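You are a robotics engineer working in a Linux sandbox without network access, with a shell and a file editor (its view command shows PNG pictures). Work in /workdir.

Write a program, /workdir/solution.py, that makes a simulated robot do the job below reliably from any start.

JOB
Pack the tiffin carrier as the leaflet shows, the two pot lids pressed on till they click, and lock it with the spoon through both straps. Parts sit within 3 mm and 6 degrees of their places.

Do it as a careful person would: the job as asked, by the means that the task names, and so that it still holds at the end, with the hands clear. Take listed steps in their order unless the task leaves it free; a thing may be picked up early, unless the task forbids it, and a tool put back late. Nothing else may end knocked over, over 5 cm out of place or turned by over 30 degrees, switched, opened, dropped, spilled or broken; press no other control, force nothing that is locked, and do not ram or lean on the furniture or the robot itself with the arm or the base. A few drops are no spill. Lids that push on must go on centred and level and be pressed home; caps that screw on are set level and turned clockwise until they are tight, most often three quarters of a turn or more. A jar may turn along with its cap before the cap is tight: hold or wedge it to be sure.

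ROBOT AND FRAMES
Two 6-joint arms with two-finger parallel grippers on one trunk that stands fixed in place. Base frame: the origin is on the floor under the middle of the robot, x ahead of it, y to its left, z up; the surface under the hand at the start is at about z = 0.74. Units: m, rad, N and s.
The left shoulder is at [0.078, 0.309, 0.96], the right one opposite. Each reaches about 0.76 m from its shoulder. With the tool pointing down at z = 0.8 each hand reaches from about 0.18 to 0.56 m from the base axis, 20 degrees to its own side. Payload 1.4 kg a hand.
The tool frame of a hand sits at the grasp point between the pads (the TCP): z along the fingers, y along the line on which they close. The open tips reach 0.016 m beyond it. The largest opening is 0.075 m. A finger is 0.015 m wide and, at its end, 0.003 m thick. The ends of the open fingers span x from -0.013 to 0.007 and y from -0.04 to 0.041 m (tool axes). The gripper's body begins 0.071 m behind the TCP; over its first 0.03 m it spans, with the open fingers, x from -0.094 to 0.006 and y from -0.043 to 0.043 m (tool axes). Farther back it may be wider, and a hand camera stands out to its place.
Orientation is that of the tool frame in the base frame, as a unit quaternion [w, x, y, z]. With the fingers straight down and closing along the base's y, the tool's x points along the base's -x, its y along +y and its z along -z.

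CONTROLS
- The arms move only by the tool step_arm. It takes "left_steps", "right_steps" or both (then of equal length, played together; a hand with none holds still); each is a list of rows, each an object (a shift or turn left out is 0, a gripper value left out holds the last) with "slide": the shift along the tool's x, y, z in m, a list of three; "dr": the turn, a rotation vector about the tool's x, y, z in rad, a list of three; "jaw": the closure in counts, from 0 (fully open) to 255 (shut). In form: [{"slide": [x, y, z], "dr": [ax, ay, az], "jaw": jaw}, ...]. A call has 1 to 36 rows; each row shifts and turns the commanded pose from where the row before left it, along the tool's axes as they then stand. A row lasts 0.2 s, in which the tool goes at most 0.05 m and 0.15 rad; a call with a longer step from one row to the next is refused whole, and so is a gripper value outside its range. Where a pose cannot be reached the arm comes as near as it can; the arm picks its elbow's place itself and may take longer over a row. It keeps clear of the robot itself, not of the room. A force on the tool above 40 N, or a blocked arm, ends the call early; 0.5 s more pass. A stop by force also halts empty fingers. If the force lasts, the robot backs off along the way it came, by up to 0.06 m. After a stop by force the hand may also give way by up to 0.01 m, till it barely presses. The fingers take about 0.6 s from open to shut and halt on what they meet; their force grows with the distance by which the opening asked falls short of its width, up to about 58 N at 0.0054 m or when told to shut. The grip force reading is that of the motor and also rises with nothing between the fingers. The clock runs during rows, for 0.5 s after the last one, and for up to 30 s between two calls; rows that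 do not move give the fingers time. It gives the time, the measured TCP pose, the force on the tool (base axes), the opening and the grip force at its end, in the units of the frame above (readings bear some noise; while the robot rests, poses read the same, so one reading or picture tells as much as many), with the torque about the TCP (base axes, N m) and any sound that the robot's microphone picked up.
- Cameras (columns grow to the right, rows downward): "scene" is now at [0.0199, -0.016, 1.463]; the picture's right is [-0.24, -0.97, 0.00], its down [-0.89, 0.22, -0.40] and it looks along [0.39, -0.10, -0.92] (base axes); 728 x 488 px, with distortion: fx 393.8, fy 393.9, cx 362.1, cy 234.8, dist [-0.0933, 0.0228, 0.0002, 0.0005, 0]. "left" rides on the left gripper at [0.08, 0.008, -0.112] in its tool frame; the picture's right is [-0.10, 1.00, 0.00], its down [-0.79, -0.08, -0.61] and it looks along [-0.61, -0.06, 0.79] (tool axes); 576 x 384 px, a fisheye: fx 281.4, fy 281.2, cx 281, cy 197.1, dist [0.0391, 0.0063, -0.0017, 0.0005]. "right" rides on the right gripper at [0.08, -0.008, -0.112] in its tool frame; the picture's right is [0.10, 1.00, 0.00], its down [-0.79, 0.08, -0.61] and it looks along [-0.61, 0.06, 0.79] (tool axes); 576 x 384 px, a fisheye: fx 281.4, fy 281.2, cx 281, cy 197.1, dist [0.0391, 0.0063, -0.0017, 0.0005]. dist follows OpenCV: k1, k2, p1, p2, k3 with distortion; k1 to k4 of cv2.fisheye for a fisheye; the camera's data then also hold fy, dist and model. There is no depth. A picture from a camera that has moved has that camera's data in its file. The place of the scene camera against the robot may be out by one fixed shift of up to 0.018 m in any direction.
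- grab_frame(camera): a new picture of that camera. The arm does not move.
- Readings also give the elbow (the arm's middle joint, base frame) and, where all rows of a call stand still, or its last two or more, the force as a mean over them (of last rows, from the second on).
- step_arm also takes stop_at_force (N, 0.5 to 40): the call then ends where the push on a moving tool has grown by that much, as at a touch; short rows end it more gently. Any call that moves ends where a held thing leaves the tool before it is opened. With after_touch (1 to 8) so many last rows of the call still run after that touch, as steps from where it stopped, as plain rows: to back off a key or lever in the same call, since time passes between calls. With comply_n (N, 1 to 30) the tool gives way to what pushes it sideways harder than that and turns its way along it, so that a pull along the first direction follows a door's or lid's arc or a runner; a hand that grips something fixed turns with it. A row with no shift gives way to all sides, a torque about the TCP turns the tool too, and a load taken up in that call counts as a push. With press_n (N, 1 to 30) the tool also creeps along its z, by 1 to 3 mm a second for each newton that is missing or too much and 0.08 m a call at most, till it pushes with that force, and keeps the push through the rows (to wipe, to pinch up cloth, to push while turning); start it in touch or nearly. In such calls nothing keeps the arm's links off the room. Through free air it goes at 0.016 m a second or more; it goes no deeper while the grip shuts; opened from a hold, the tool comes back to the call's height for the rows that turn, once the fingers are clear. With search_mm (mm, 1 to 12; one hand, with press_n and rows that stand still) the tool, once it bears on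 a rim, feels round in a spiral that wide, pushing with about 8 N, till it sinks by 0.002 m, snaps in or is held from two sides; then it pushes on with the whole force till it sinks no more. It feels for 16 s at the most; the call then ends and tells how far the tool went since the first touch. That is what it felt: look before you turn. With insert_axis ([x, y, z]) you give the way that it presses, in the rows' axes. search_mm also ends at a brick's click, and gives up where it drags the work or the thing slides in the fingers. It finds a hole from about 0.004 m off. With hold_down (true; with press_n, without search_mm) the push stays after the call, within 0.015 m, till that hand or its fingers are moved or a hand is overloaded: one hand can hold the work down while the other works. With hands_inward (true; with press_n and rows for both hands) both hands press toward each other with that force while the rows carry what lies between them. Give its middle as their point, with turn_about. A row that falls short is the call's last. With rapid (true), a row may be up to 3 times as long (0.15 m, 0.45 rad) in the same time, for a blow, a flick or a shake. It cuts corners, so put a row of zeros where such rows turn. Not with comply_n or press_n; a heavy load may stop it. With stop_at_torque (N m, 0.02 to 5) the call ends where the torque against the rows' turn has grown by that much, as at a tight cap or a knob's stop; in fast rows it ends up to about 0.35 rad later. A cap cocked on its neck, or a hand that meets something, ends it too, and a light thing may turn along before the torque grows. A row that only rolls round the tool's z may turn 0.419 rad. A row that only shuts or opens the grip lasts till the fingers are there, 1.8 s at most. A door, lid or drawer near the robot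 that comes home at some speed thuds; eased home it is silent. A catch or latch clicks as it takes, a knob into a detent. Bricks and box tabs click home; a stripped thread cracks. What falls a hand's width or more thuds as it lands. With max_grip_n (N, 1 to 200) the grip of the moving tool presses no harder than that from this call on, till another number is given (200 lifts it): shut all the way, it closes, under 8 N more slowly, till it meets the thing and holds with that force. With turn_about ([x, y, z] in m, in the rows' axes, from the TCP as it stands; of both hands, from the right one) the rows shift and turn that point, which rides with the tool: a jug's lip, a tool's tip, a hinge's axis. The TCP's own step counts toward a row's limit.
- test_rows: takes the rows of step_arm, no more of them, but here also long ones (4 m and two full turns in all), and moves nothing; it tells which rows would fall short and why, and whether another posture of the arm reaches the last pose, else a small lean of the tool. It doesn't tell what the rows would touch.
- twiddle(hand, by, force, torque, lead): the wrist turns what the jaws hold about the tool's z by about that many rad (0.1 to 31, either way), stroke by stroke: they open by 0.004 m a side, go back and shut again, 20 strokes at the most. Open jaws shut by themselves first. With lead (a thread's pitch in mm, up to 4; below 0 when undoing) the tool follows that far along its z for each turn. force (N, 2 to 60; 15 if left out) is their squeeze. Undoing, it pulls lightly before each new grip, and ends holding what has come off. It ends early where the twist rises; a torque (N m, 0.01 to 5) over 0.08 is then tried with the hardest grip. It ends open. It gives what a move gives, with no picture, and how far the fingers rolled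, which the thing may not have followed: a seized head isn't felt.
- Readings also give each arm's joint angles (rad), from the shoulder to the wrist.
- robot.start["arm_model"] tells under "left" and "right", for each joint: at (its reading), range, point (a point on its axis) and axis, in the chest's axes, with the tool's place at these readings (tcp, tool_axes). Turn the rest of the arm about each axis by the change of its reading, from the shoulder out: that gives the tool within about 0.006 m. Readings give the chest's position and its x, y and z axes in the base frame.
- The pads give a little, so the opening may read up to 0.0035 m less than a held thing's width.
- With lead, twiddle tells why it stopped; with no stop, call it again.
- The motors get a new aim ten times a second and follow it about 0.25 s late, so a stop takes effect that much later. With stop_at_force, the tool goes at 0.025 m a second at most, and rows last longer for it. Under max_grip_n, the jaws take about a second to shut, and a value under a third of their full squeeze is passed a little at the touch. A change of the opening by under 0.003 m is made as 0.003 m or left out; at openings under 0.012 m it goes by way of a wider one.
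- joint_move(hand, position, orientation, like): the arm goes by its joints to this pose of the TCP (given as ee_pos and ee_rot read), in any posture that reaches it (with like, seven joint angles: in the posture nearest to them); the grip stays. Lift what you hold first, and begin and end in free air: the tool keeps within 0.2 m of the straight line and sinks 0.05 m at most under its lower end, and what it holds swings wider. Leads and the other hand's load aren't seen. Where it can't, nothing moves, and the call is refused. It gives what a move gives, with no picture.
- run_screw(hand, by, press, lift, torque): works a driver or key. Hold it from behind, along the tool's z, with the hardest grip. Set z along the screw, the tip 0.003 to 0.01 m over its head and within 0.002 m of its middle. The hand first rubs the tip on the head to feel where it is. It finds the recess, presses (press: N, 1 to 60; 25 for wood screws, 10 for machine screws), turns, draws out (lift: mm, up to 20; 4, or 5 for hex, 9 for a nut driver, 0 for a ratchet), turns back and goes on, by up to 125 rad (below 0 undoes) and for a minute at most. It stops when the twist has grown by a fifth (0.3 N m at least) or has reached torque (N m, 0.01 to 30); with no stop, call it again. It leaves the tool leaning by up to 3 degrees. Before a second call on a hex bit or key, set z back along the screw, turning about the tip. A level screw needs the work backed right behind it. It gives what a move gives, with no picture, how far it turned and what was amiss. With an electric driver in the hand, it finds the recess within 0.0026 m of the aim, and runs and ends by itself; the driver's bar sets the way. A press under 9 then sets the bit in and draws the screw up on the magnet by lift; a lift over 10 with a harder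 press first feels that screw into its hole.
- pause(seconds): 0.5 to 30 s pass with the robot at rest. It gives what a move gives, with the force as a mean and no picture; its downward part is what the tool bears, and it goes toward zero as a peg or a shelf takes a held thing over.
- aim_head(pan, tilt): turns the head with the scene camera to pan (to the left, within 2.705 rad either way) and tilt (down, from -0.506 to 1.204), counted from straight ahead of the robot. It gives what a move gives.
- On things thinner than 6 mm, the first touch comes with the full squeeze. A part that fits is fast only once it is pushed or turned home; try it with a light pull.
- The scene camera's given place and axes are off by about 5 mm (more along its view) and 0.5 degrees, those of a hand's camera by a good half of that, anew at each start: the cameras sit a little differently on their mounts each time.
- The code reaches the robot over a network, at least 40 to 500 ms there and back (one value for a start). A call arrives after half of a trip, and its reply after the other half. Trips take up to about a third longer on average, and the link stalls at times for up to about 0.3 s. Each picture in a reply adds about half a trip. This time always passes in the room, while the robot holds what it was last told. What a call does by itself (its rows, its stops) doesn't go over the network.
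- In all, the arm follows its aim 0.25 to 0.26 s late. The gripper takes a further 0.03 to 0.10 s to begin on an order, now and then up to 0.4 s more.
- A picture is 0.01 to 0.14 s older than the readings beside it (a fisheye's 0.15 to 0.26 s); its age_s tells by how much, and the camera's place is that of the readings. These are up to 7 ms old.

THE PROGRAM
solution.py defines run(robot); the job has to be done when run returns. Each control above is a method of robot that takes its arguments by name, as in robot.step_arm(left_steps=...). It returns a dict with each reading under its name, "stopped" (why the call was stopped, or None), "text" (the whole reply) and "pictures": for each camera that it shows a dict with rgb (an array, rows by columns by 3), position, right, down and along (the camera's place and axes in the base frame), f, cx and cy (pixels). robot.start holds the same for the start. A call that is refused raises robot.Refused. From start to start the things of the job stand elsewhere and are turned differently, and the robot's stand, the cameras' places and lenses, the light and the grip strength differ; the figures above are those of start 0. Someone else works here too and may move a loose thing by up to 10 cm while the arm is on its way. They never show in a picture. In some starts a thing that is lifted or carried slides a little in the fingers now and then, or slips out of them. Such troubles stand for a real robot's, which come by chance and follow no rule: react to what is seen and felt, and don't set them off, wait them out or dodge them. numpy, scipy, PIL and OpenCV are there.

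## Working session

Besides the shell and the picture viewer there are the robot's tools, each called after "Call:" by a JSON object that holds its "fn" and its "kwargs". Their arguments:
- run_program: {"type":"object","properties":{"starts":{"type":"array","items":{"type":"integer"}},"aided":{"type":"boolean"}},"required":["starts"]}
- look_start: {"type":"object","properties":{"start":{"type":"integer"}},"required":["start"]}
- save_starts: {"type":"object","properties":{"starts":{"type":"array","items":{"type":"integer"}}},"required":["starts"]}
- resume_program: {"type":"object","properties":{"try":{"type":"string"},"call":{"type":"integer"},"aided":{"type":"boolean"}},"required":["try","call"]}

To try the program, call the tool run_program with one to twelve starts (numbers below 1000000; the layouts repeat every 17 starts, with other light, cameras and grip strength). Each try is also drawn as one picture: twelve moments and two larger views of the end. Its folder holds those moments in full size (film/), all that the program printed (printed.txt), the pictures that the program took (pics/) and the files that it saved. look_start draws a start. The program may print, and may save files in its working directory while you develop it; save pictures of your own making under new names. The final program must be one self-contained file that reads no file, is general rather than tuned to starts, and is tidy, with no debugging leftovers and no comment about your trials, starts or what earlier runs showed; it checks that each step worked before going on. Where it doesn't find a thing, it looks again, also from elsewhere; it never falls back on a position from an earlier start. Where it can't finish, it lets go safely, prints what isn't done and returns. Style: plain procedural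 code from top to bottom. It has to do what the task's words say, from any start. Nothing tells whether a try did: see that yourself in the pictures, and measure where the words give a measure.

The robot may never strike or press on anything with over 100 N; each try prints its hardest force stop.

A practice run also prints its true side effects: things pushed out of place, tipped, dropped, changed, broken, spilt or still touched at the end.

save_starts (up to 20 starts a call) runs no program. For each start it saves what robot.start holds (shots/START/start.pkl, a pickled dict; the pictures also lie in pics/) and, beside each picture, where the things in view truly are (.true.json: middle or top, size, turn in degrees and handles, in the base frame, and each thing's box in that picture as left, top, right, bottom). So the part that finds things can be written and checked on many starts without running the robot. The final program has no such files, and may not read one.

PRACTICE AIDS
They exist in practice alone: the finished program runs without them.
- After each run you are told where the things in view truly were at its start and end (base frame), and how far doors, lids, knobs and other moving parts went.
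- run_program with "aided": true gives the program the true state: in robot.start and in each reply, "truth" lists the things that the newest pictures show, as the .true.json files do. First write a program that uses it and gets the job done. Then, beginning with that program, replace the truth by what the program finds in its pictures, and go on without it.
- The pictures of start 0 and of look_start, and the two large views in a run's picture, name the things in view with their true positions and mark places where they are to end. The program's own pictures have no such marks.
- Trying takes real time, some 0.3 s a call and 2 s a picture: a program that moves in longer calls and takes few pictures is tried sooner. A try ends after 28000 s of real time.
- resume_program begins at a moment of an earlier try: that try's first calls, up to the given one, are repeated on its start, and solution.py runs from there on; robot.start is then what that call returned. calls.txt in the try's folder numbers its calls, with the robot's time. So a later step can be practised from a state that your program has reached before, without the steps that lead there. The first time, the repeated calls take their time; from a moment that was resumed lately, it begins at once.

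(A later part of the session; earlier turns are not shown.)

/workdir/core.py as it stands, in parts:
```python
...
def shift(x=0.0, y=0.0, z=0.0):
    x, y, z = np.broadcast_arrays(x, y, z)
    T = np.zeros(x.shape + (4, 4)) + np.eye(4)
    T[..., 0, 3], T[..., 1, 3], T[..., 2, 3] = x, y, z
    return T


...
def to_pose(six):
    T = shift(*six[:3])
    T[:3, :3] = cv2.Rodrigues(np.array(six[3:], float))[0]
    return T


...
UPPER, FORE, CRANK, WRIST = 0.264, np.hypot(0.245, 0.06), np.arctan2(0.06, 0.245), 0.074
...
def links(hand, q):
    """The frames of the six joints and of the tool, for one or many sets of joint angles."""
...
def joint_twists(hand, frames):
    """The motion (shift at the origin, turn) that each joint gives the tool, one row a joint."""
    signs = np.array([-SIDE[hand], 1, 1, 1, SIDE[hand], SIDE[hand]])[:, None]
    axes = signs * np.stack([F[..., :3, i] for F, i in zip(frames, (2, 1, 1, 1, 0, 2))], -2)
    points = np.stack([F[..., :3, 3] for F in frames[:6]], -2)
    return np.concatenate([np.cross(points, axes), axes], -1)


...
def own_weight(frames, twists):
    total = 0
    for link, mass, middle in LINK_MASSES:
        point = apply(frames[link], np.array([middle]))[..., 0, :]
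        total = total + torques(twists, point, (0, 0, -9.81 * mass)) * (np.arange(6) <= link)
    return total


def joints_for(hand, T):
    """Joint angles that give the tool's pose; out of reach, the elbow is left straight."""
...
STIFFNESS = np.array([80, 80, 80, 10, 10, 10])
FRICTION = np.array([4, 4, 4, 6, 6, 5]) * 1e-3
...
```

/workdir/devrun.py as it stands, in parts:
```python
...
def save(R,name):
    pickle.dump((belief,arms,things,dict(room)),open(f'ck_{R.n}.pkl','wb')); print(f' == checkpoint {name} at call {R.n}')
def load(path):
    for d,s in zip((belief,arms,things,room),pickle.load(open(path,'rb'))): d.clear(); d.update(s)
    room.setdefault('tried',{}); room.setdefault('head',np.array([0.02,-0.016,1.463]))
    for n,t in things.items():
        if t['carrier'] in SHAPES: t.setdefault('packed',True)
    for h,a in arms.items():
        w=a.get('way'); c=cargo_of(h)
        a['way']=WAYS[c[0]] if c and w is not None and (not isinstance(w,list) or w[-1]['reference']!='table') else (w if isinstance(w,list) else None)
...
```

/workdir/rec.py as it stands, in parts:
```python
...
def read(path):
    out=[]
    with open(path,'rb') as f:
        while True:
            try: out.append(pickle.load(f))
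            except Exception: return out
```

View /workdir/view/a.png

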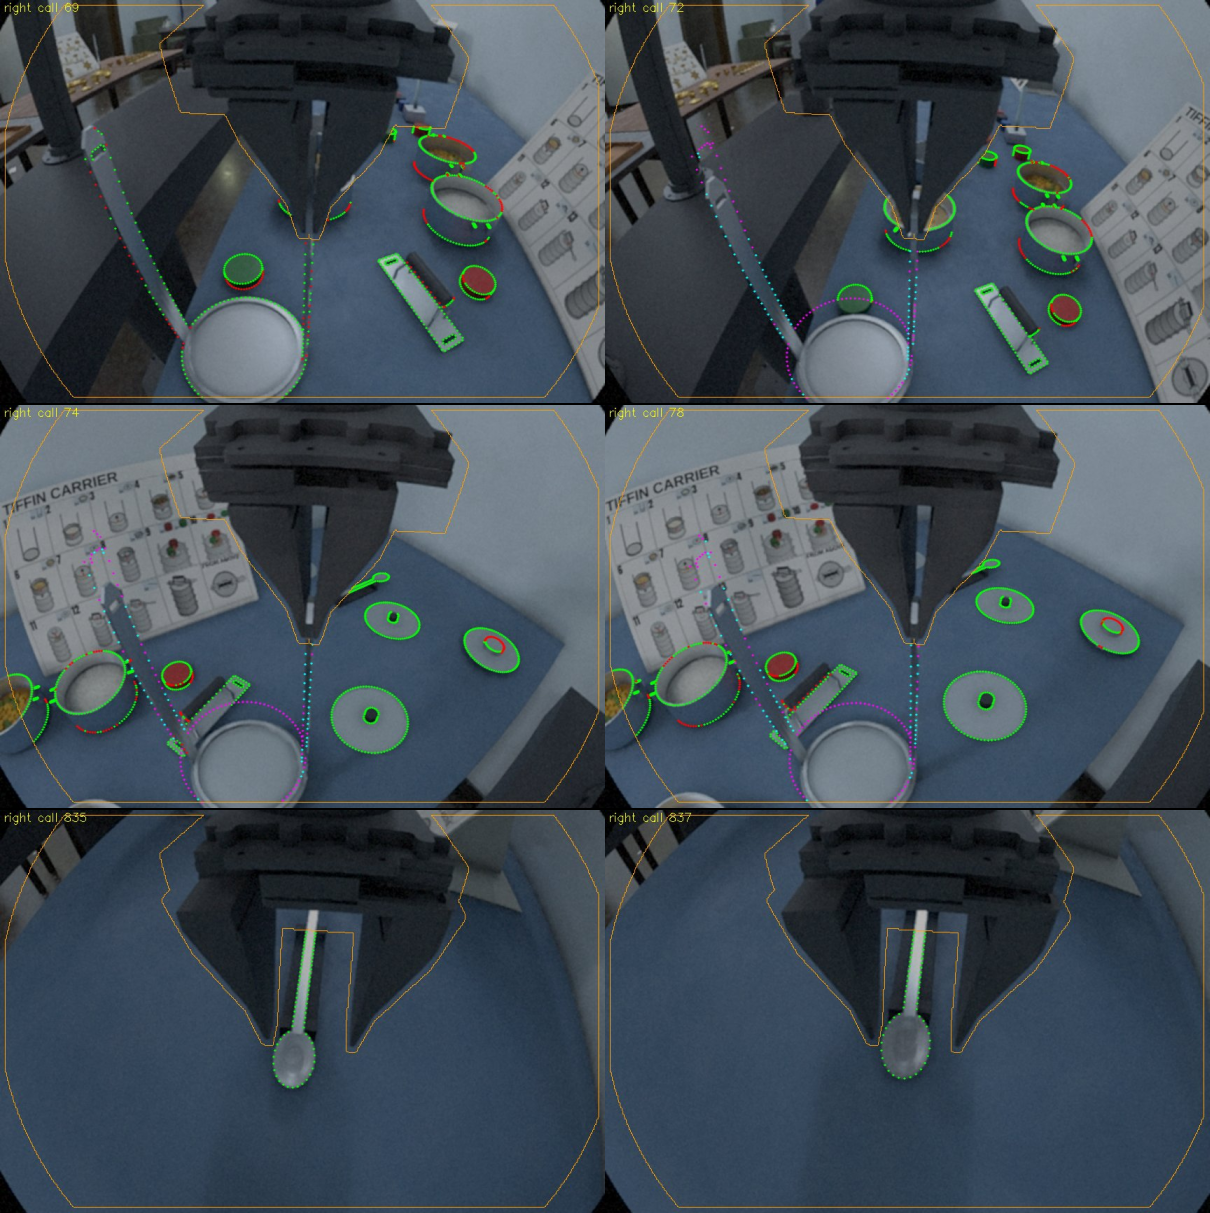

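```bash
cd /workdir/tools; cat dev.py | sed -n 1,80p; cat ../rec.py; sed -n 1325,1350p ../runs/028_start92/trace.txt | cut -c1-160
```

```text
import sys,json,pickle,time,glob
sys.path.insert(0,'/workdir')
import numpy as np, cv2
import core as C
from core import *
from rec import read
np.set_printoptions(precision=2,suppress=True,linewidth=170)
NAMES={'tiffin frame':'frame','green chutney pot':'green pot','red pickle pot':'red pot','carrying handle':'handle','locking spoon':'spoon','green pot lid':'green lid','red pot lid':'red lid'}
def truth_list(items):
    out={};n=0
    for t in items:
        name=NAMES.get(t['name'],t['name'])
        if name=='inner lid': n+=1; name=f'inner lid {n}'
        if name in SHAPES and 'centre' in t:
            out[name]=shift(t['centre'][0],t['centre'][1],t['foot_top_z'][0]-TABLE)@turn('z',t['yaw']*DEG)
    return out
def layout(start):
    items=[]
    for s in range(start%17,51,17):
        for f in sorted(glob.glob(f'/workdir/shots/{s}/pics/*.true.json'),reverse=True):
            for t in json.load(open(f))['things']:
                if not any(u['name']==t['name'] and np.hypot(u['centre'][0]-t['centre'][0],u['centre'][1]-t['centre'][1])<0.02 for u in items): items.append(t)
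    return items
def set_arms(o):
    for h in SIDE:
        q=np.delete(o[h+'_joint angles'],2)
        T=shift(*o[h+'_ee_pos']); w,x,y,z=o[h+'_ee_rot']; T[:3,:3]=Rotation.from_quat([x,y,z,w]).as_matrix()
        if h in arms and 'q' in arms[h] and belief: loosen_play(h,q-arms[h]['q'])
        arms.setdefault(h,dict(load=np.zeros(3),load_at=np.zeros(3)))
        arms[h].update(q=q,width=o[h+'_gripper_width'])
def draw(pic,verdict,scale=2,allthings=False):
    im=cv2.resize((255*(pic['rgb'][:,:,::-1]/255.)**0.7).astype(np.uint8),None,fx=scale,fy=scale,interpolation=cv2.INTER_CUBIC)
    for name,f in verdict.items():
        uv=project(pic,apply(f['pose'],f['edges'][:,:3]))
        for p,h in zip(uv,f['hits']):
            col=((0,255,0) if h>0.5 else (0,0,255)) if f.get('good',True) else ((255,255,0) if h>0.5 else (255,0,255))
            cv2.circle(im,tuple(((p+0.5)*scale*16-8).round().astype(int)),16,col,-1,cv2.LINE_AA,4)
    if 'clear' in pic:
        m=cv2.resize(pic['clear'],None,fx=scale,fy=scale,interpolation=cv2.INTER_NEAREST); cs,_=cv2.findContours(m,cv2.RETR_LIST,cv2.CHAIN_APPROX_SIMPLE); cv2.drawContours(im,cs,-1,(0,160,255),1)
    return im if pic['camera']=='scene' else im[::-1,::-1].copy()
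def sheet(ims,W=1730,f='/workdir/view/a.png'):
    x=y=hh=0; pos=[]
    for im in ims:
        if x+im.shape[1]>W: x=0;y+=hh+2;hh=0
        pos.append((x,y)); x+=im.shape[1]; hh=max(hh,im.shape[0])
    S=np.zeros((y+hh,max(p[0]+im.shape[1] for p,im in zip(pos,ims)),3),np.uint8)
    for im,(x,y) in zip(ims,pos): S[y:y+im.shape[0],x:x+im.shape[1]]=im
    cv2.imwrite(f,S)
def label(im,s): cv2.putText(im,str(s),(5,16),0,0.55,(0,255,255),1); return im
def states(run):
    d=glob.glob(f'/workdir/runs/{run}*')[0]; L=read(d+'/log.pkl'); S=read(d+'/states.pkl'); first=S[0][0]-[l[0] for l in L].index('grab_frame') if L[0][2]['t']>0.5 else 0
    for n,cam,before,res in S:
        o=L[n-first][2] if L[n-first][0]=='grab_frame' else L[0][2]
        if cam in o.get('pictures',{}): yield n,cam,o['pictures'][cam],before,res
def restore(before):
    for d,s in zip((belief,arms,things),pickle.loads(before)): d.clear(); d.update(s)
    belief['P']=belief['P'].astype(float)
room.update(ground=TABLE,wall=-2,clutter=np.zeros((0,4)))
def survey_pictures(run):
    L=read(glob.glob(f'/workdir/runs/{run}*')[0]+'/log.pkl')
    for n,k,o in L:
        if n!='grab_frame' or 'left_joint angles' in o: set_arms(o)
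        if n=='grab_frame': yield prepare(o['pictures'][k['camera']],k['camera'])
import pickle,time
class Rec:
    """dev only: logs every call and reply"""
    def __init__(s,robot,path='log.pkl'):
        s.r=robot; s.start=robot.start; s.Refused=robot.Refused; s.f=open(path,'wb'); s.n=0
        pickle.dump(('start',{},robot.start),s.f); s.f.flush()
    def __getattr__(s,name):
        fn=getattr(s.r,name)
        def call(**k):
            t=time.time(); out=fn(**k); s.n+=1
            o={a:b for a,b in out.items()}; o['real']=time.time()-t
            pickle.dump((name,k,o),s.f); s.f.flush()
            return out
        return call
def read(path):
    out=[]
    with open(path,'rb') as f:
        while True:
            try: out.append(pickle.load(f))
            except Exception: return out
   m[999] t=1763 w2826 c211 r rows 3 miss [0 -0 -6 0 -3 -5] bias [-1 -2 12 -10 0 2] w 40.7 F [-1.3 -0.4 0.5]
   m[1000] t=1764 w2828 c211 r rows 3 miss [1 -1 -5 -1 -3 -5] bias [-1 -2 12 -9 0 4] w 26.3 F [0.5 -0.3 0.4]
   p[1001] right spon:0.96/0
   m[1002] t=1766 w2831 c211 r rows 6 miss [0 13 -41 24 -2 -1] bias [-1 -2 12 -9 0 4] w 26.3 F [2.6 -0.3 -0.8]
   m[1003] t=1769 w2834 c211 r rows 11 miss [-0 35 -68 41 -0 -0] bias [-1 -2 11 -9 0 4] w 26.3 F [-0.2 -0.1 -1.5]
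   p[1004] right spon:0.79/0
   m[1005] t=1779 w2846 c213 r rows 36 miss [-3 -10 13 -7 -6 -16] bias [-1 -2 10 -8 0 4] w 26.3 F [1.7 2.1 -0.6]
  in hand [-0.2 -2.1 -1.9  1.1  0.3  1.3] 0.0263
   p[1006] right spon:0.59/0 frae:0.93/1
  aligned[1006] spoon @table 320,60: [-2.1 -2.1 0.7 -0.3 0.3 0.9] +-[1.6 0.7 0.9 0.5 0.3]
 == checkpoint spoon_hover at call 1006
   m[1007] t=1782 w2849 c213 r rows 10 miss [-3 -6 16 -4 -4 -10] bias [0 1 7 -5 2 6] w 26.3 F [-0.8 -0.2 0.3]
   p[1008] right spon:0.90/2 frae:0.64/2
  step[1008] spoon @table 320,11: [-0.1 -4.0 -2.1 -0.8 -0.4 0.3] +-[1.4 0.7 0.8 0.4 0.3]
   m[1009] t=1784 w2852 c213 r rows 3 miss [-1 -6 16 -5 1 -8] bias [1 3 4 -3 3 8] w 41.1 F [-1.4 -0.1 1.8]
   m[1010] t=1786 w2853 c213 r rows 7 miss [1 -4 5 4 -2 3] bias [1 3 4 -3 3 8] w 41.1 F [0.6 0.1 -2.4]
   p[1011] right spon:0.98/20 frae:0.85/6
  left[1011] spoon @table 320,11: [-4.0 -3.2 -7.7 0.3 -0.8 0.5] +-[1.0 0.6 1.0 0.6 0.4]
   m[1012] t=1788 w2855 c213 r rows 8 miss [2 -1 1 1 0 -1] bias [1 4 2 -4 3 8] w 41.1 F [0.0 -1.8 -1.4]
   p[1013] right frae:0.97/1
  left[1013] spoon @table 320,11: [-3.8 -3.3 -8.0 0.5 -1.0 0.5] +-[0.9 0.6 0.9 0.5 0.3]
 == checkpoint errand at call 1013
   p[1014] scene frae:0.87/0 spon:0.99/13
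===== spoon right 1.3 lean 8 [73.3 -0.   7.9] frame [ 342.7 -100.5]
   m[1017] t=1809 w2871 c214 r rows 89 miss [2 -1 4 6 -1 5] bias [1 4 1 -4 3 7] w 41.1 F [0.3 0.5 0.7]
   p[1018] right frae:0.85/7 spon:0.84/28
```

```bash
cd /workdir/tools; cat > s31.py <<'E'
from dev import *
import sys
run=sys.argv[1]; a,b=int(sys.argv[2]),int(sys.argv[3])
L=read(glob.glob(f'/workdir/runs/{run}*')[0]+'/log.pkl')
aim=None
for i,(n,k,o) in enumerate(L):
    if i<a or i>b or n=='grab_frame': continue
    q=np.delete(o['right_joint angles'],2)
    print(i,n,'bend %.3f'%(q[2]-CRANK),np.round(q,3),'pos',np.round(np.array(o['right_ee_pos'])*1e3,1),'t %.1f'%o['t'],len(k.get('right_steps',[])))
E
python s31.py 028_start92 833 853; python s31.py 028_start92 977 1003
```

```text
834 step_arm bend 0.542 [-0.28  1.11  0.78  1.12  1.67 -1.89] pos [ 573.5 -508.9  826.4] t 1498.9 20
836 step_arm bend 0.633 [-0.28  1.13  0.87  1.02  1.67 -1.89] pos [ 570.3 -507.4  793.6] t 1501.7 10
838 step_arm bend 0.582 [-0.28  1.14  0.82  1.07  1.67 -1.88] pos [ 570.5 -508.3  799.8] t 1503.2 3
839 step_arm bend 0.559 [-0.28  1.15  0.8   1.08  1.68 -1.88] pos [ 573.2 -507.8  799.9] t 1504.4 3
840 step_arm bend 0.556 [-0.28  1.16  0.8   1.08  1.67 -1.88] pos [ 572.9 -507.5  798.6] t 1505.6 3
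842 step_arm bend 0.535 [-0.28  1.16  0.78  1.09  1.68 -1.88] pos [ 575.1 -508.4  803.9] t 1507.2 4
843 step_arm bend 0.521 [-0.28  1.17  0.76  1.1   1.67 -1.88] pos [ 574.1 -508.   799.4] t 1508.6 4
844 step_arm bend 0.509 [-0.28  1.17  0.75  1.11  1.68 -1.88] pos [ 574.7 -508.6  803.2] t 1510.0 4
846 step_arm bend 0.497 [-0.28  1.17  0.74  1.13  1.68 -1.87] pos [ 575.7 -507.9  806.2] t 1511.6 4
847 step_arm bend 0.490 [-0.28  1.18  0.73  1.13  1.67 -1.88] pos [ 574.3 -508.   800.6] t 1513.1 4
848 step_arm bend 0.484 [-0.28  1.18  0.72  1.14  1.67 -1.88] pos [ 574.4 -507.1  801.9] t 1514.5 4
850 step_arm bend 0.484 [-0.28  1.18  0.72  1.13  1.67 -1.88] pos [ 575.  -507.6  802.1] t 1516.1 4
851 step_arm bend 0.476 [-0.28  1.19  0.72  1.14  1.68 -1.88] pos [ 575.  -507.4  802.9] t 1517.5 4
852 step_arm bend 0.460 [-0.28  1.19  0.7   1.15  1.67 -1.88] pos [ 575.9 -508.2  806.3] t 1518.9 4
853 step_arm bend 0.270 [-0.28  1.21  0.51  1.3   1.67 -1.88] pos [ 583.  -508.6  843.4] t 1521.1 8
977 step_arm bend 0.652 [-0.3   1.06  0.89  0.88  2.03  1.13] pos [ 579.8 -501.2  820.4] t 1740.9 27
979 step_arm bend 0.732 [-0.3   1.09  0.97  0.79  2.03  1.14] pos [ 575.9 -497.4  785.7] t 1743.5 9
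981 step_arm bend 0.715 [-0.3   1.09  0.95  0.81  2.04  1.14] pos [ 575.  -499.   790.4] t 1744.9 3
983 step_arm bend 0.743 [-0.3   1.13  0.98  0.72  2.04  1.14] pos [ 578.2 -500.6  761.8] t 1747.4 8
985 step_arm bend 0.737 [-0.3   1.13  0.98  0.75  2.04  1.14] pos [ 574.4 -499.2  762.5] t 1748.8 3
986 step_arm bend 0.730 [-0.3   1.13  0.97  0.73  2.04  1.14] pos [ 579.3 -501.1  764.7] t 1750.0 3
987 step_arm bend 0.730 [-0.3   1.13  0.97  0.74  2.05  1.15] pos [ 577.1 -500.9  764.3] t 1751.2 3
989 step_arm bend 0.730 [-0.3   1.13  0.97  0.73  2.05  1.15] pos [ 578.9 -500.7  764.5] t 1752.6 3
990 step_arm bend 0.727 [-0.3   1.13  0.97  0.75  2.05  1.15] pos [ 577.2 -500.6  764.1] t 1753.8 3
991 step_arm bend 0.723 [-0.29  1.14  0.96  0.75  2.05  1.15] pos [ 577.5 -500.8  763.9] t 1755.1 3
993 step_arm bend 0.725 [-0.29  1.14  0.96  0.74  2.05  1.15] pos [ 579.1 -499.8  764.4] t 1756.5 3
994 step_arm bend 0.725 [-0.29  1.14  0.96  0.75  2.06  1.15] pos [ 577.1 -500.2  763.8] t 1757.7 3
995 step_arm bend 0.723 [-0.29  1.14  0.96  0.75  2.06  1.15] pos [ 577.2 -500.2  763.7] t 1758.9 3
997 step_arm bend 0.715 [-0.29  1.14  0.95  0.75  2.05  1.15] pos [ 578.1 -499.3  762.7] t 1760.3 3
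998 step_arm bend 0.711 [-0.29  1.15  0.95  0.76  2.06  1.15] pos [ 576.9 -500.1  762.8] t 1761.5 3
999 step_arm bend 0.711 [-0.29  1.15  0.95  0.76  2.06  1.15] pos [ 577.  -499.5  762.7] t 1762.8 3
1000 step_arm bend 0.713 [-0.29  1.15  0.95  0.76  2.06  1.15] pos [ 577.2 -499.3  762.7] t 1764.2 3
1002 step_arm bend 0.664 [-0.29  1.15  0.9   0.8   2.05  1.15] pos [ 581.3 -499.9  774.5] t 1766.2 6
1003 step_arm bend 0.486 [-0.29  1.12  0.73  1.01  2.05  1.15] pos [ 583.8 -500.1  828.8] t 1769.0 11
```

```bash
cd /workdir/tools; cat > s32.py <<'E'
from dev import *
import sys
def data(run,hand='right'):
    L=read(glob.glob(f'/workdir/runs/{run}*')[0]+'/log.pkl')
    aim=None; seg=0; out=[]; lastq=None
    for i,(n,k,o) in enumerate(L):
        if n=='joint_move' and k['hand']==hand:
            w,x,y,z=k['orientation']; aim=shift(*k['position']); aim[:3,:3]=Rotation.from_quat([x,y,z,w]).as_matrix(); seg+=1
            lastq=np.delete(o[hand+'_joint angles'],2)
        if n=='step_arm' and hand+'_steps' in k:
            for r in k[hand+'_steps']:
                if 'slide' in r: aim=aim@to_pose(np.r_[r['slide'],r['dr']])
            q=np.delete(o[hand+'_joint angles'],2)
            rows=k[hand+'_steps']
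            if not o['stopped'] and 'slide' not in rows[-1] and any('slide' in r for r in rows):
                out.append((i,seg,joints_for(hand,aim),q,q-lastq,o[hand+'_gripper_width']))
            lastq=q
    return out
if __name__=='__main__':
  for run in sys.argv[1:]:
    D=data(run); pickle.dump(D,open(f'/tmp/aim_{run}.pkl','wb'))
    for seg in sorted({d[1] for d in D}):
        S=[d for d in D if d[1]==seg and d[5]>0.012]
        if len(S)<25: continue
        A=[];B=[]
        for i,_,qa,q,dq,w in S:
            fr=links('right',qa); tw=joint_twists('right',fr); Ji=np.linalg.inv(tw.T)
            way=np.where(np.abs(dq)>0.002,np.sign(dq),0)
            fric=FRICTION+0.09*np.abs(own_weight(fr,tw))/STIFFNESS
            r=q-qa+way*fric
            for j in range(6):
                if way[j]: A.append(Ji[j]); B.append(r[j])
        A=np.array(A);B=np.array(B); w=np.ones(len(B))
        for _ in range(8):
            x=np.linalg.lstsq(A*w[:,None],B*w,rcond=None)[0]; e=B-A@x; w=1/np.sqrt(1+(e/0.005)**2)
        print(run,seg,len(S),'offset',x*1e3,'median abs before %.1f after %.1f'%(np.median(np.abs(B))*1e3,np.median(np.abs(e))*1e3),'p90 %.1f %.1f'%(np.percentile(np.abs(B),90)*1e3,np.percentile(np.abs(e),90)*1e3))
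E
python s32.py 028_start92 028_start94 028_start85 028_start87 028_start96
```

```text
028_start92 1 39 offset [-0.17 -0.93 -0.96 -0.34  0.02  0.46] median abs before 3.4 after 3.0 p90 11.0 9.5
028_start92 2 337 offset [-2.14 -3.2   2.6  -0.11  3.11  8.09] median abs before 8.4 after 3.9 p90 35.4 13.9
028_start94 1 265 offset [-3.9  -2.65 -0.61 -2.89  2.43 -0.78] median abs before 4.8 after 4.0 p90 15.1 12.0
028_start85 1 213 offset [ 1.86  5.08  0.75  4.83 -1.54  2.16] median abs before 4.3 after 3.7 p90 12.6 11.0
028_start87 1 270 offset [ 1.9   1.6  -1.48  1.42 -1.93 -0.91] median abs before 4.8 after 4.3 p90 15.4 13.2
028_start96 1 239 offset [ 0.21  0.14 -0.47 -0.46 -1.42  1.25] median abs before 4.5 after 3.9 p90 12.6 11.8
```

```bash
cd /workdir/tools; cat > s33.py <<'E'
from dev import *
import sys
from PIL import Image,ImageDraw
runs=sys.argv[1:]
W,H=1500,200
im=Image.new('RGB',(W,H*len(runs)*2),'white'); d=ImageDraw.Draw(im)
for k,run in enumerate(runs):
    D=pickle.load(open(f'/tmp/aim_{run}.pkl','rb'))
    for half in (0,1): d.line((0,H*(2*k+half)+H/2,W,H*(2*k+half)+H/2),fill='gray'); d.line((0,H*(2*k+half),W,H*(2*k+half)),fill='black')
    d.text((5,2*k*H+3),run+' wrist pos error x r, y g, z b (+-10mm); below: bend',fill='black')
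    for i,seg,qa,q,dq,w in D:
        if w<0.012: continue
        fr=links('right',qa); tw=joint_twists('right',fr); way=np.where(np.abs(dq)>0.002,np.sign(dq),0)
        fric=FRICTION+0.09*np.abs(own_weight(fr,tw))/STIFFNESS
        e=(links('right',q+way*fric)[3][:3,3]-fr[3][:3,3])*1e3
        x=i*1.35
        for v,c in zip(e,('red','green','blue')): y=2*k*H+H/2-v*10; d.ellipse((x-1.5,y-1.5,x+1.5,y+1.5),fill=c)
        y=(2*k+2)*H-(q[2]-CRANK)*80; d.ellipse((x-1.5,y-1.5,x+1.5,y+1.5),fill=('black','purple','orange','cyan')[seg%4])
im.save('/workdir/view/a.png')
E
python s33.py 028_start92 028_start94 028_start85
```

```text
(no output)
```

View /workdir/view/a.png

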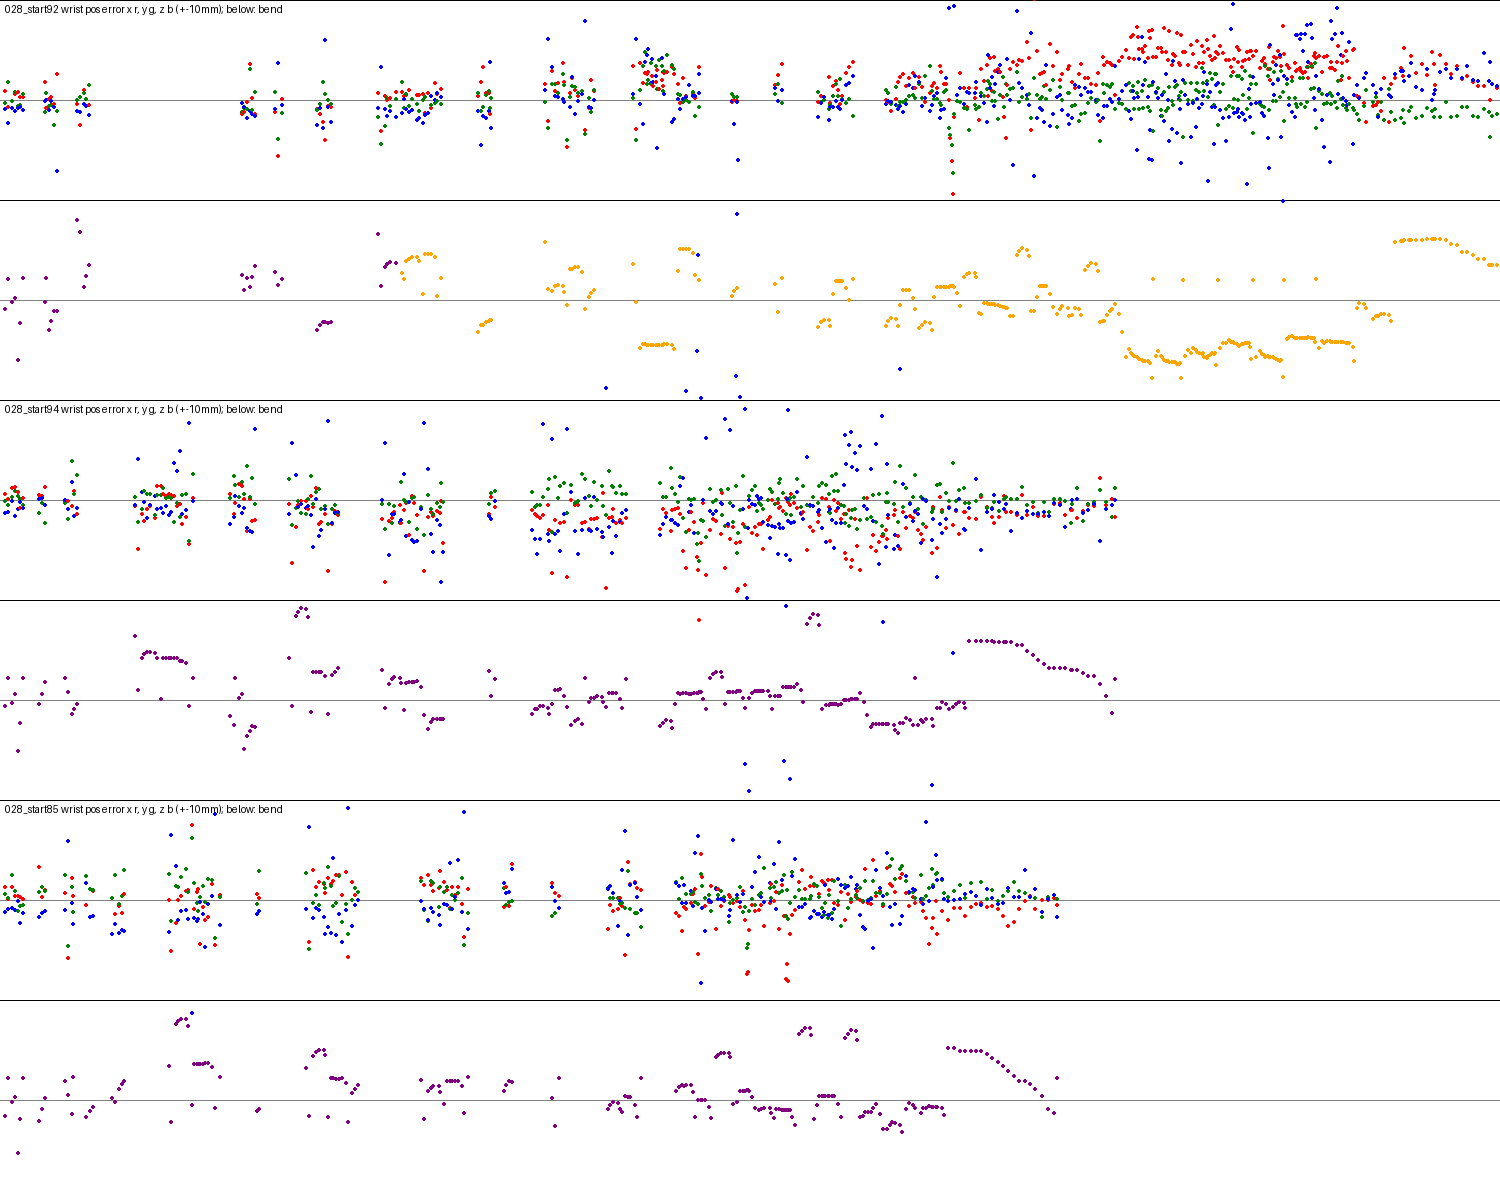

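```bash
cd /workdir/tools; cat > s34.py <<'E'
from dev import *
import sys,os
def rows(run,hand='right'):
    f=f'/tmp/rows_{run}.pkl'
    if not os.path.exists(f):
        L=read(glob.glob(f'/workdir/runs/{run}*')[0]+'/log.pkl')
        pickle.dump([(n,k,{a:b for a,b in o.items() if a!='pictures'}) for n,k,o in L],open(f,'wb'))
    return pickle.load(open(f,'rb'))
def score(L,step,percall=lambda T:T,hand='right'):
    aim=None; E=[]
    for i,(n,k,o) in enumerate(L):
        if n=='joint_move' and k['hand']==hand:
            w,x,y,z=k['orientation']; aim=shift(*k['position']); aim[:3,:3]=Rotation.from_quat([x,y,z,w]).as_matrix()
            lastq=np.delete(o[hand+'_joint angles'],2)
        if n=='step_arm' and hand+'_steps' in k:
            R=k[hand+'_steps']
            aim=percall(aim)
            for r in R:
                if 'slide' in r: aim=step(aim,np.array(r['slide']),np.array(r['dr']))
            q=np.delete(o[hand+'_joint angles'],2)
            if not o['stopped'] and 'slide' not in R[-1] and any('slide' in r for r in R) and o[hand+'_gripper_width']>0.012:
                qa=joints_for(hand,aim); dq=q-lastq
                fr=links(hand,qa); tw=joint_twists(hand,fr); way=np.where(np.abs(dq)>0.002,np.sign(dq),0)
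                fric=FRICTION+0.09*np.abs(own_weight(fr,tw))/STIFFNESS
                E+=list((q-qa+way*fric)[way!=0])
            lastq=q
    return np.median(np.abs(E))*1e3
if __name__=='__main__':
  Ls=[rows(r) for r in sys.argv[1:]]
  for a,b in ((9,9),(4,9),(9,4),(9,3),(4,3),(4,4),(5,4),(5,5)):
    print(a,b,np.round([score(L,lambda T,s,d:T@to_pose(np.r_[s.round(a),d.round(b)])) for L in Ls],2))
  def pc(a,b):
    def f(T):
        U=shift(*T[:3,3].round(a)); U[:3,:3]=Rotation.from_quat(Rotation.from_matrix(T[:3,:3]).as_quat().round(b)).as_matrix(); return U
    return f
  for a,b in ((4,3),(4,4),(3,3)):
    print('call',a,b,np.round([score(L,lambda T,s,d:T@to_pose(np.r_[s,d]),pc(a,b)) for L in Ls],2))
E
python s34.py 028_start92 028_start94 028_start85 028_start87; tail -c 1500 ../runs/028_start92/calls.txt
```

```text
9 9 [7.51 4.8  4.33 4.77]
4 9 [4.86 4.47 5.03 4.13]
9 4 [7.74 4.54 4.5  4.1 ]
9 3 [15.6   9.16 24.22 20.84]
4 3 [17.89  9.15 24.64 20.9 ]
4 4 [5.28 5.17 5.64 4.18]
5 4 [7.81 4.65 4.49 4.12]
5 5 [7.54 5.   4.29 4.59]
call 4 3 [10.83  8.65  8.34  7.39]
call 4 4 [8.15 4.44 4.26 5.03]
call 3 3 [12.64 11.42 16.93 14.25]
872.2 s step_arm
1084 1872.3 s grab_frame
1085 1872.5 s grab_frame
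1086 1872.8 s grab_frame
1087 1874.6 s step_arm
1088 1874.7 s grab_frame
1089 1874.9 s grab_frame
1090 1875.1 s grab_frame
1091 1876.7 s step_arm
1092 1876.9 s grab_frame
1093 1877.1 s grab_frame
1094 1877.3 s grab_frame
1095 1879.4 s step_arm
1096 1879.5 s grab_frame
1097 1879.7 s grab_frame
1098 1879.9 s grab_frame
1099 1881.5 s step_arm
1100 1881.7 s grab_frame
1101 1881.9 s grab_frame
1102 1882.1 s grab_frame
1103 1884.1 s step_arm
1104 1885.3 s step_arm
1105 1886.6 s step_arm
1106 1886.7 s grab_frame
1107 1886.9 s grab_frame
1108 1887.1 s grab_frame
1109 1888.5 s step_arm
1110 1888.7 s grab_frame
1111 1888.9 s grab_frame
1112 1889.1 s grab_frame
1113 1890.5 s step_arm
1114 1891.7 s step_arm
1115 1891.8 s grab_frame
1116 1892.1 s grab_frame
1117 1892.3 s grab_frame
1118 1893.7 s step_arm
1119 1894.9 s step_arm
1120 1895.0 s grab_frame
1121 1895.2 s grab_frame
1122 1895.5 s grab_frame
1123 1897.3 s step_arm
1124 1897.4 s grab_frame
1125 1897.6 s grab_frame
1126 1897.8 s grab_frame
1127 1899.7 s step_arm
1128 1899.8 s grab_frame
1129 1900.0 s grab_frame
1130 1900.2 s grab_frame
1131 1901.8 s step_arm
1132 1904.1 s step_arm
1133 1904.2 s grab_frame
1134 1904.4 s grab_frame
1135 1904.6 s grab_frame
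1136 1907.4 s step_arm
1137 1907.5 s grab_frame
1138 1907.7 s grab_frame
1139 1907.9 s grab_frame
1140 1911.9 s step_arm
1141 1914.1 s step_arm
1142 1920.8 s step_arm
1143 1927.3 s step_arm
1144 1927.4 s grab_frame
```

```bash
cd /workdir/tools; export OMP_NUM_THREADS=1; cat s24.py; timeout 500 python s24.py 028_start85 028_start87 028_start94 028_start96 028_start97 028_start98 028_start100 028_start86 028_start88 028_start92 028_start101 | cut -c1-220
```

```text
"""estimated end places on the frame"""
from dev import *
for run in sys.argv[1:]:
    d=glob.glob(f'/workdir/runs/{run}*')[0]; S=read(d+'/states.pkl'); restore(S[-1][2])
    print(run,' '.join(f"{n[:3]}{(relative(n,'frame')[:2,3]*1e3).round(1)}" for n in (*TIERS,'top lid','handle','spoon','red pot','green pot')), 'hd %.0f'%(heading(pose_of('frame'))/DEG), (pose_of('frame')[:3,3]*1e3).round(0))
028_start85 ric[-1.2  0.8] cur[-0.6  0.2] cha[-0.9 -0.4] emp[-2.  -0.4] top[-1.1  0. ] han[-1.3  0.3] spo[14.1 -0.4] red[-2.3 25.5] gre[ -3.5 -26.4] hd -138 [ 411. -131.  740.]
028_start87 ric[-1.5  0.3] cur[-1.4  0.4] cha[-1.  -0.1] emp[-0.4 -0. ] top[-0.1  1.9] han[0.2 0.2] spo[12.8  0.1] red[-1.9 25.7] gre[  0.2 -26.2] hd -129 [362. -81. 740.]
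028_start94 ric[-1.1  0.3] cur[-1.2  0.1] cha[-0.9 -0.3] emp[-1.5 -1.6] top[ 0.4 -1.2] han[0.2 0.5] spo[13.3  0. ] red[-2.5 25.1] gre[ -1.3 -25.8] hd -142 [ 402. -149.  740.]
028_start96 ric[-0.7  0.6] cur[-0.6 -0.2] cha[-0.6 -0.7] emp[-1.7 -0.5] top[-1.1  0. ] han[-0.5 -0.8] spo[13.7 -1.2] red[-0.8 26.1] gre[ -3.2 -26. ] hd -141 [ 422. -147.  740.]
028_start97 ric[-1.4  0.5] cur[-0.8  0.1] cha[-0.8 -0.5] emp[-0.7  0.2] top[-0.4  0.2] han[ 1.5 -0.5] spo[13.8 -1.7] red[-1.4 26.2] gre[ -2.2 -25.8] hd -137 [ 395. -132.  740.]
028_start98 ric[-1.2  0.5] cur[-1.8  0.3] cha[-1.5  0.5] emp[-1.7  0.6] top[-2.2  0.7] han[-0.1  0.7] spo[13.9 -0. ] red[-2.  26.6] gre[ -2.  -25.1] hd -142 [ 426. -138.  740.]
028_start100 ric[-1.1  1. ] cur[-0.1  1. ] cha[-0.4  1. ] emp[0.2 0.8] top[-0.9  2.2] han[-0.5  0.6] spo[14.1  1.5] red[ 0.8 26.6] gre[ -0.4 -25.2] hd -135 [ 385. -118.  740.]
028_start86 ric[-1.3  0.4] cur[-1.2  0.4] cha[-0.2  0.9] emp[-0.2  0.5] top[0.5 0.6] han[-0.9  0.5] spo[14.8  0.9] red[-0.2 26.7] gre[  0.  -23.9] hd -145 [ 409. -181.  740.]
028_start88 ric[-0.8  0.1] cur[-1.4 -0.1] cha[-0.8  0.3] emp[-0.6 -0.5] top[ 0.  -0.3] han[0.8 0.2] spo[12.9  0.6] red[-1.4 25.8] gre[ -0.9 -25.6] hd -139 [ 393. -129.  740.]
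028_start92 ric[-1.5 -0.1] cur[-1.2 -0.1] cha[-1.1 -0.2] emp[-0.  -0.6] top[-0.4 -0.6] han[0.2 0.6] spo[13.4 -0.1] red[-0.3 24.7] gre[ -0.4 -25.9] hd -128 [352. -90. 740.]
028_start101 ric[-1.4 -0.1] cur[-1.8 -0.7] cha[-1.9 -0.6] emp[-1.8 -0.9] top[ 1.1 -1.1] han[ 0.3 -0.6] spo[12.5  0.6] red[-2.7 25.5] gre[ -2.2 -26.7] hd -151 [ 430. -209.  740.]
```

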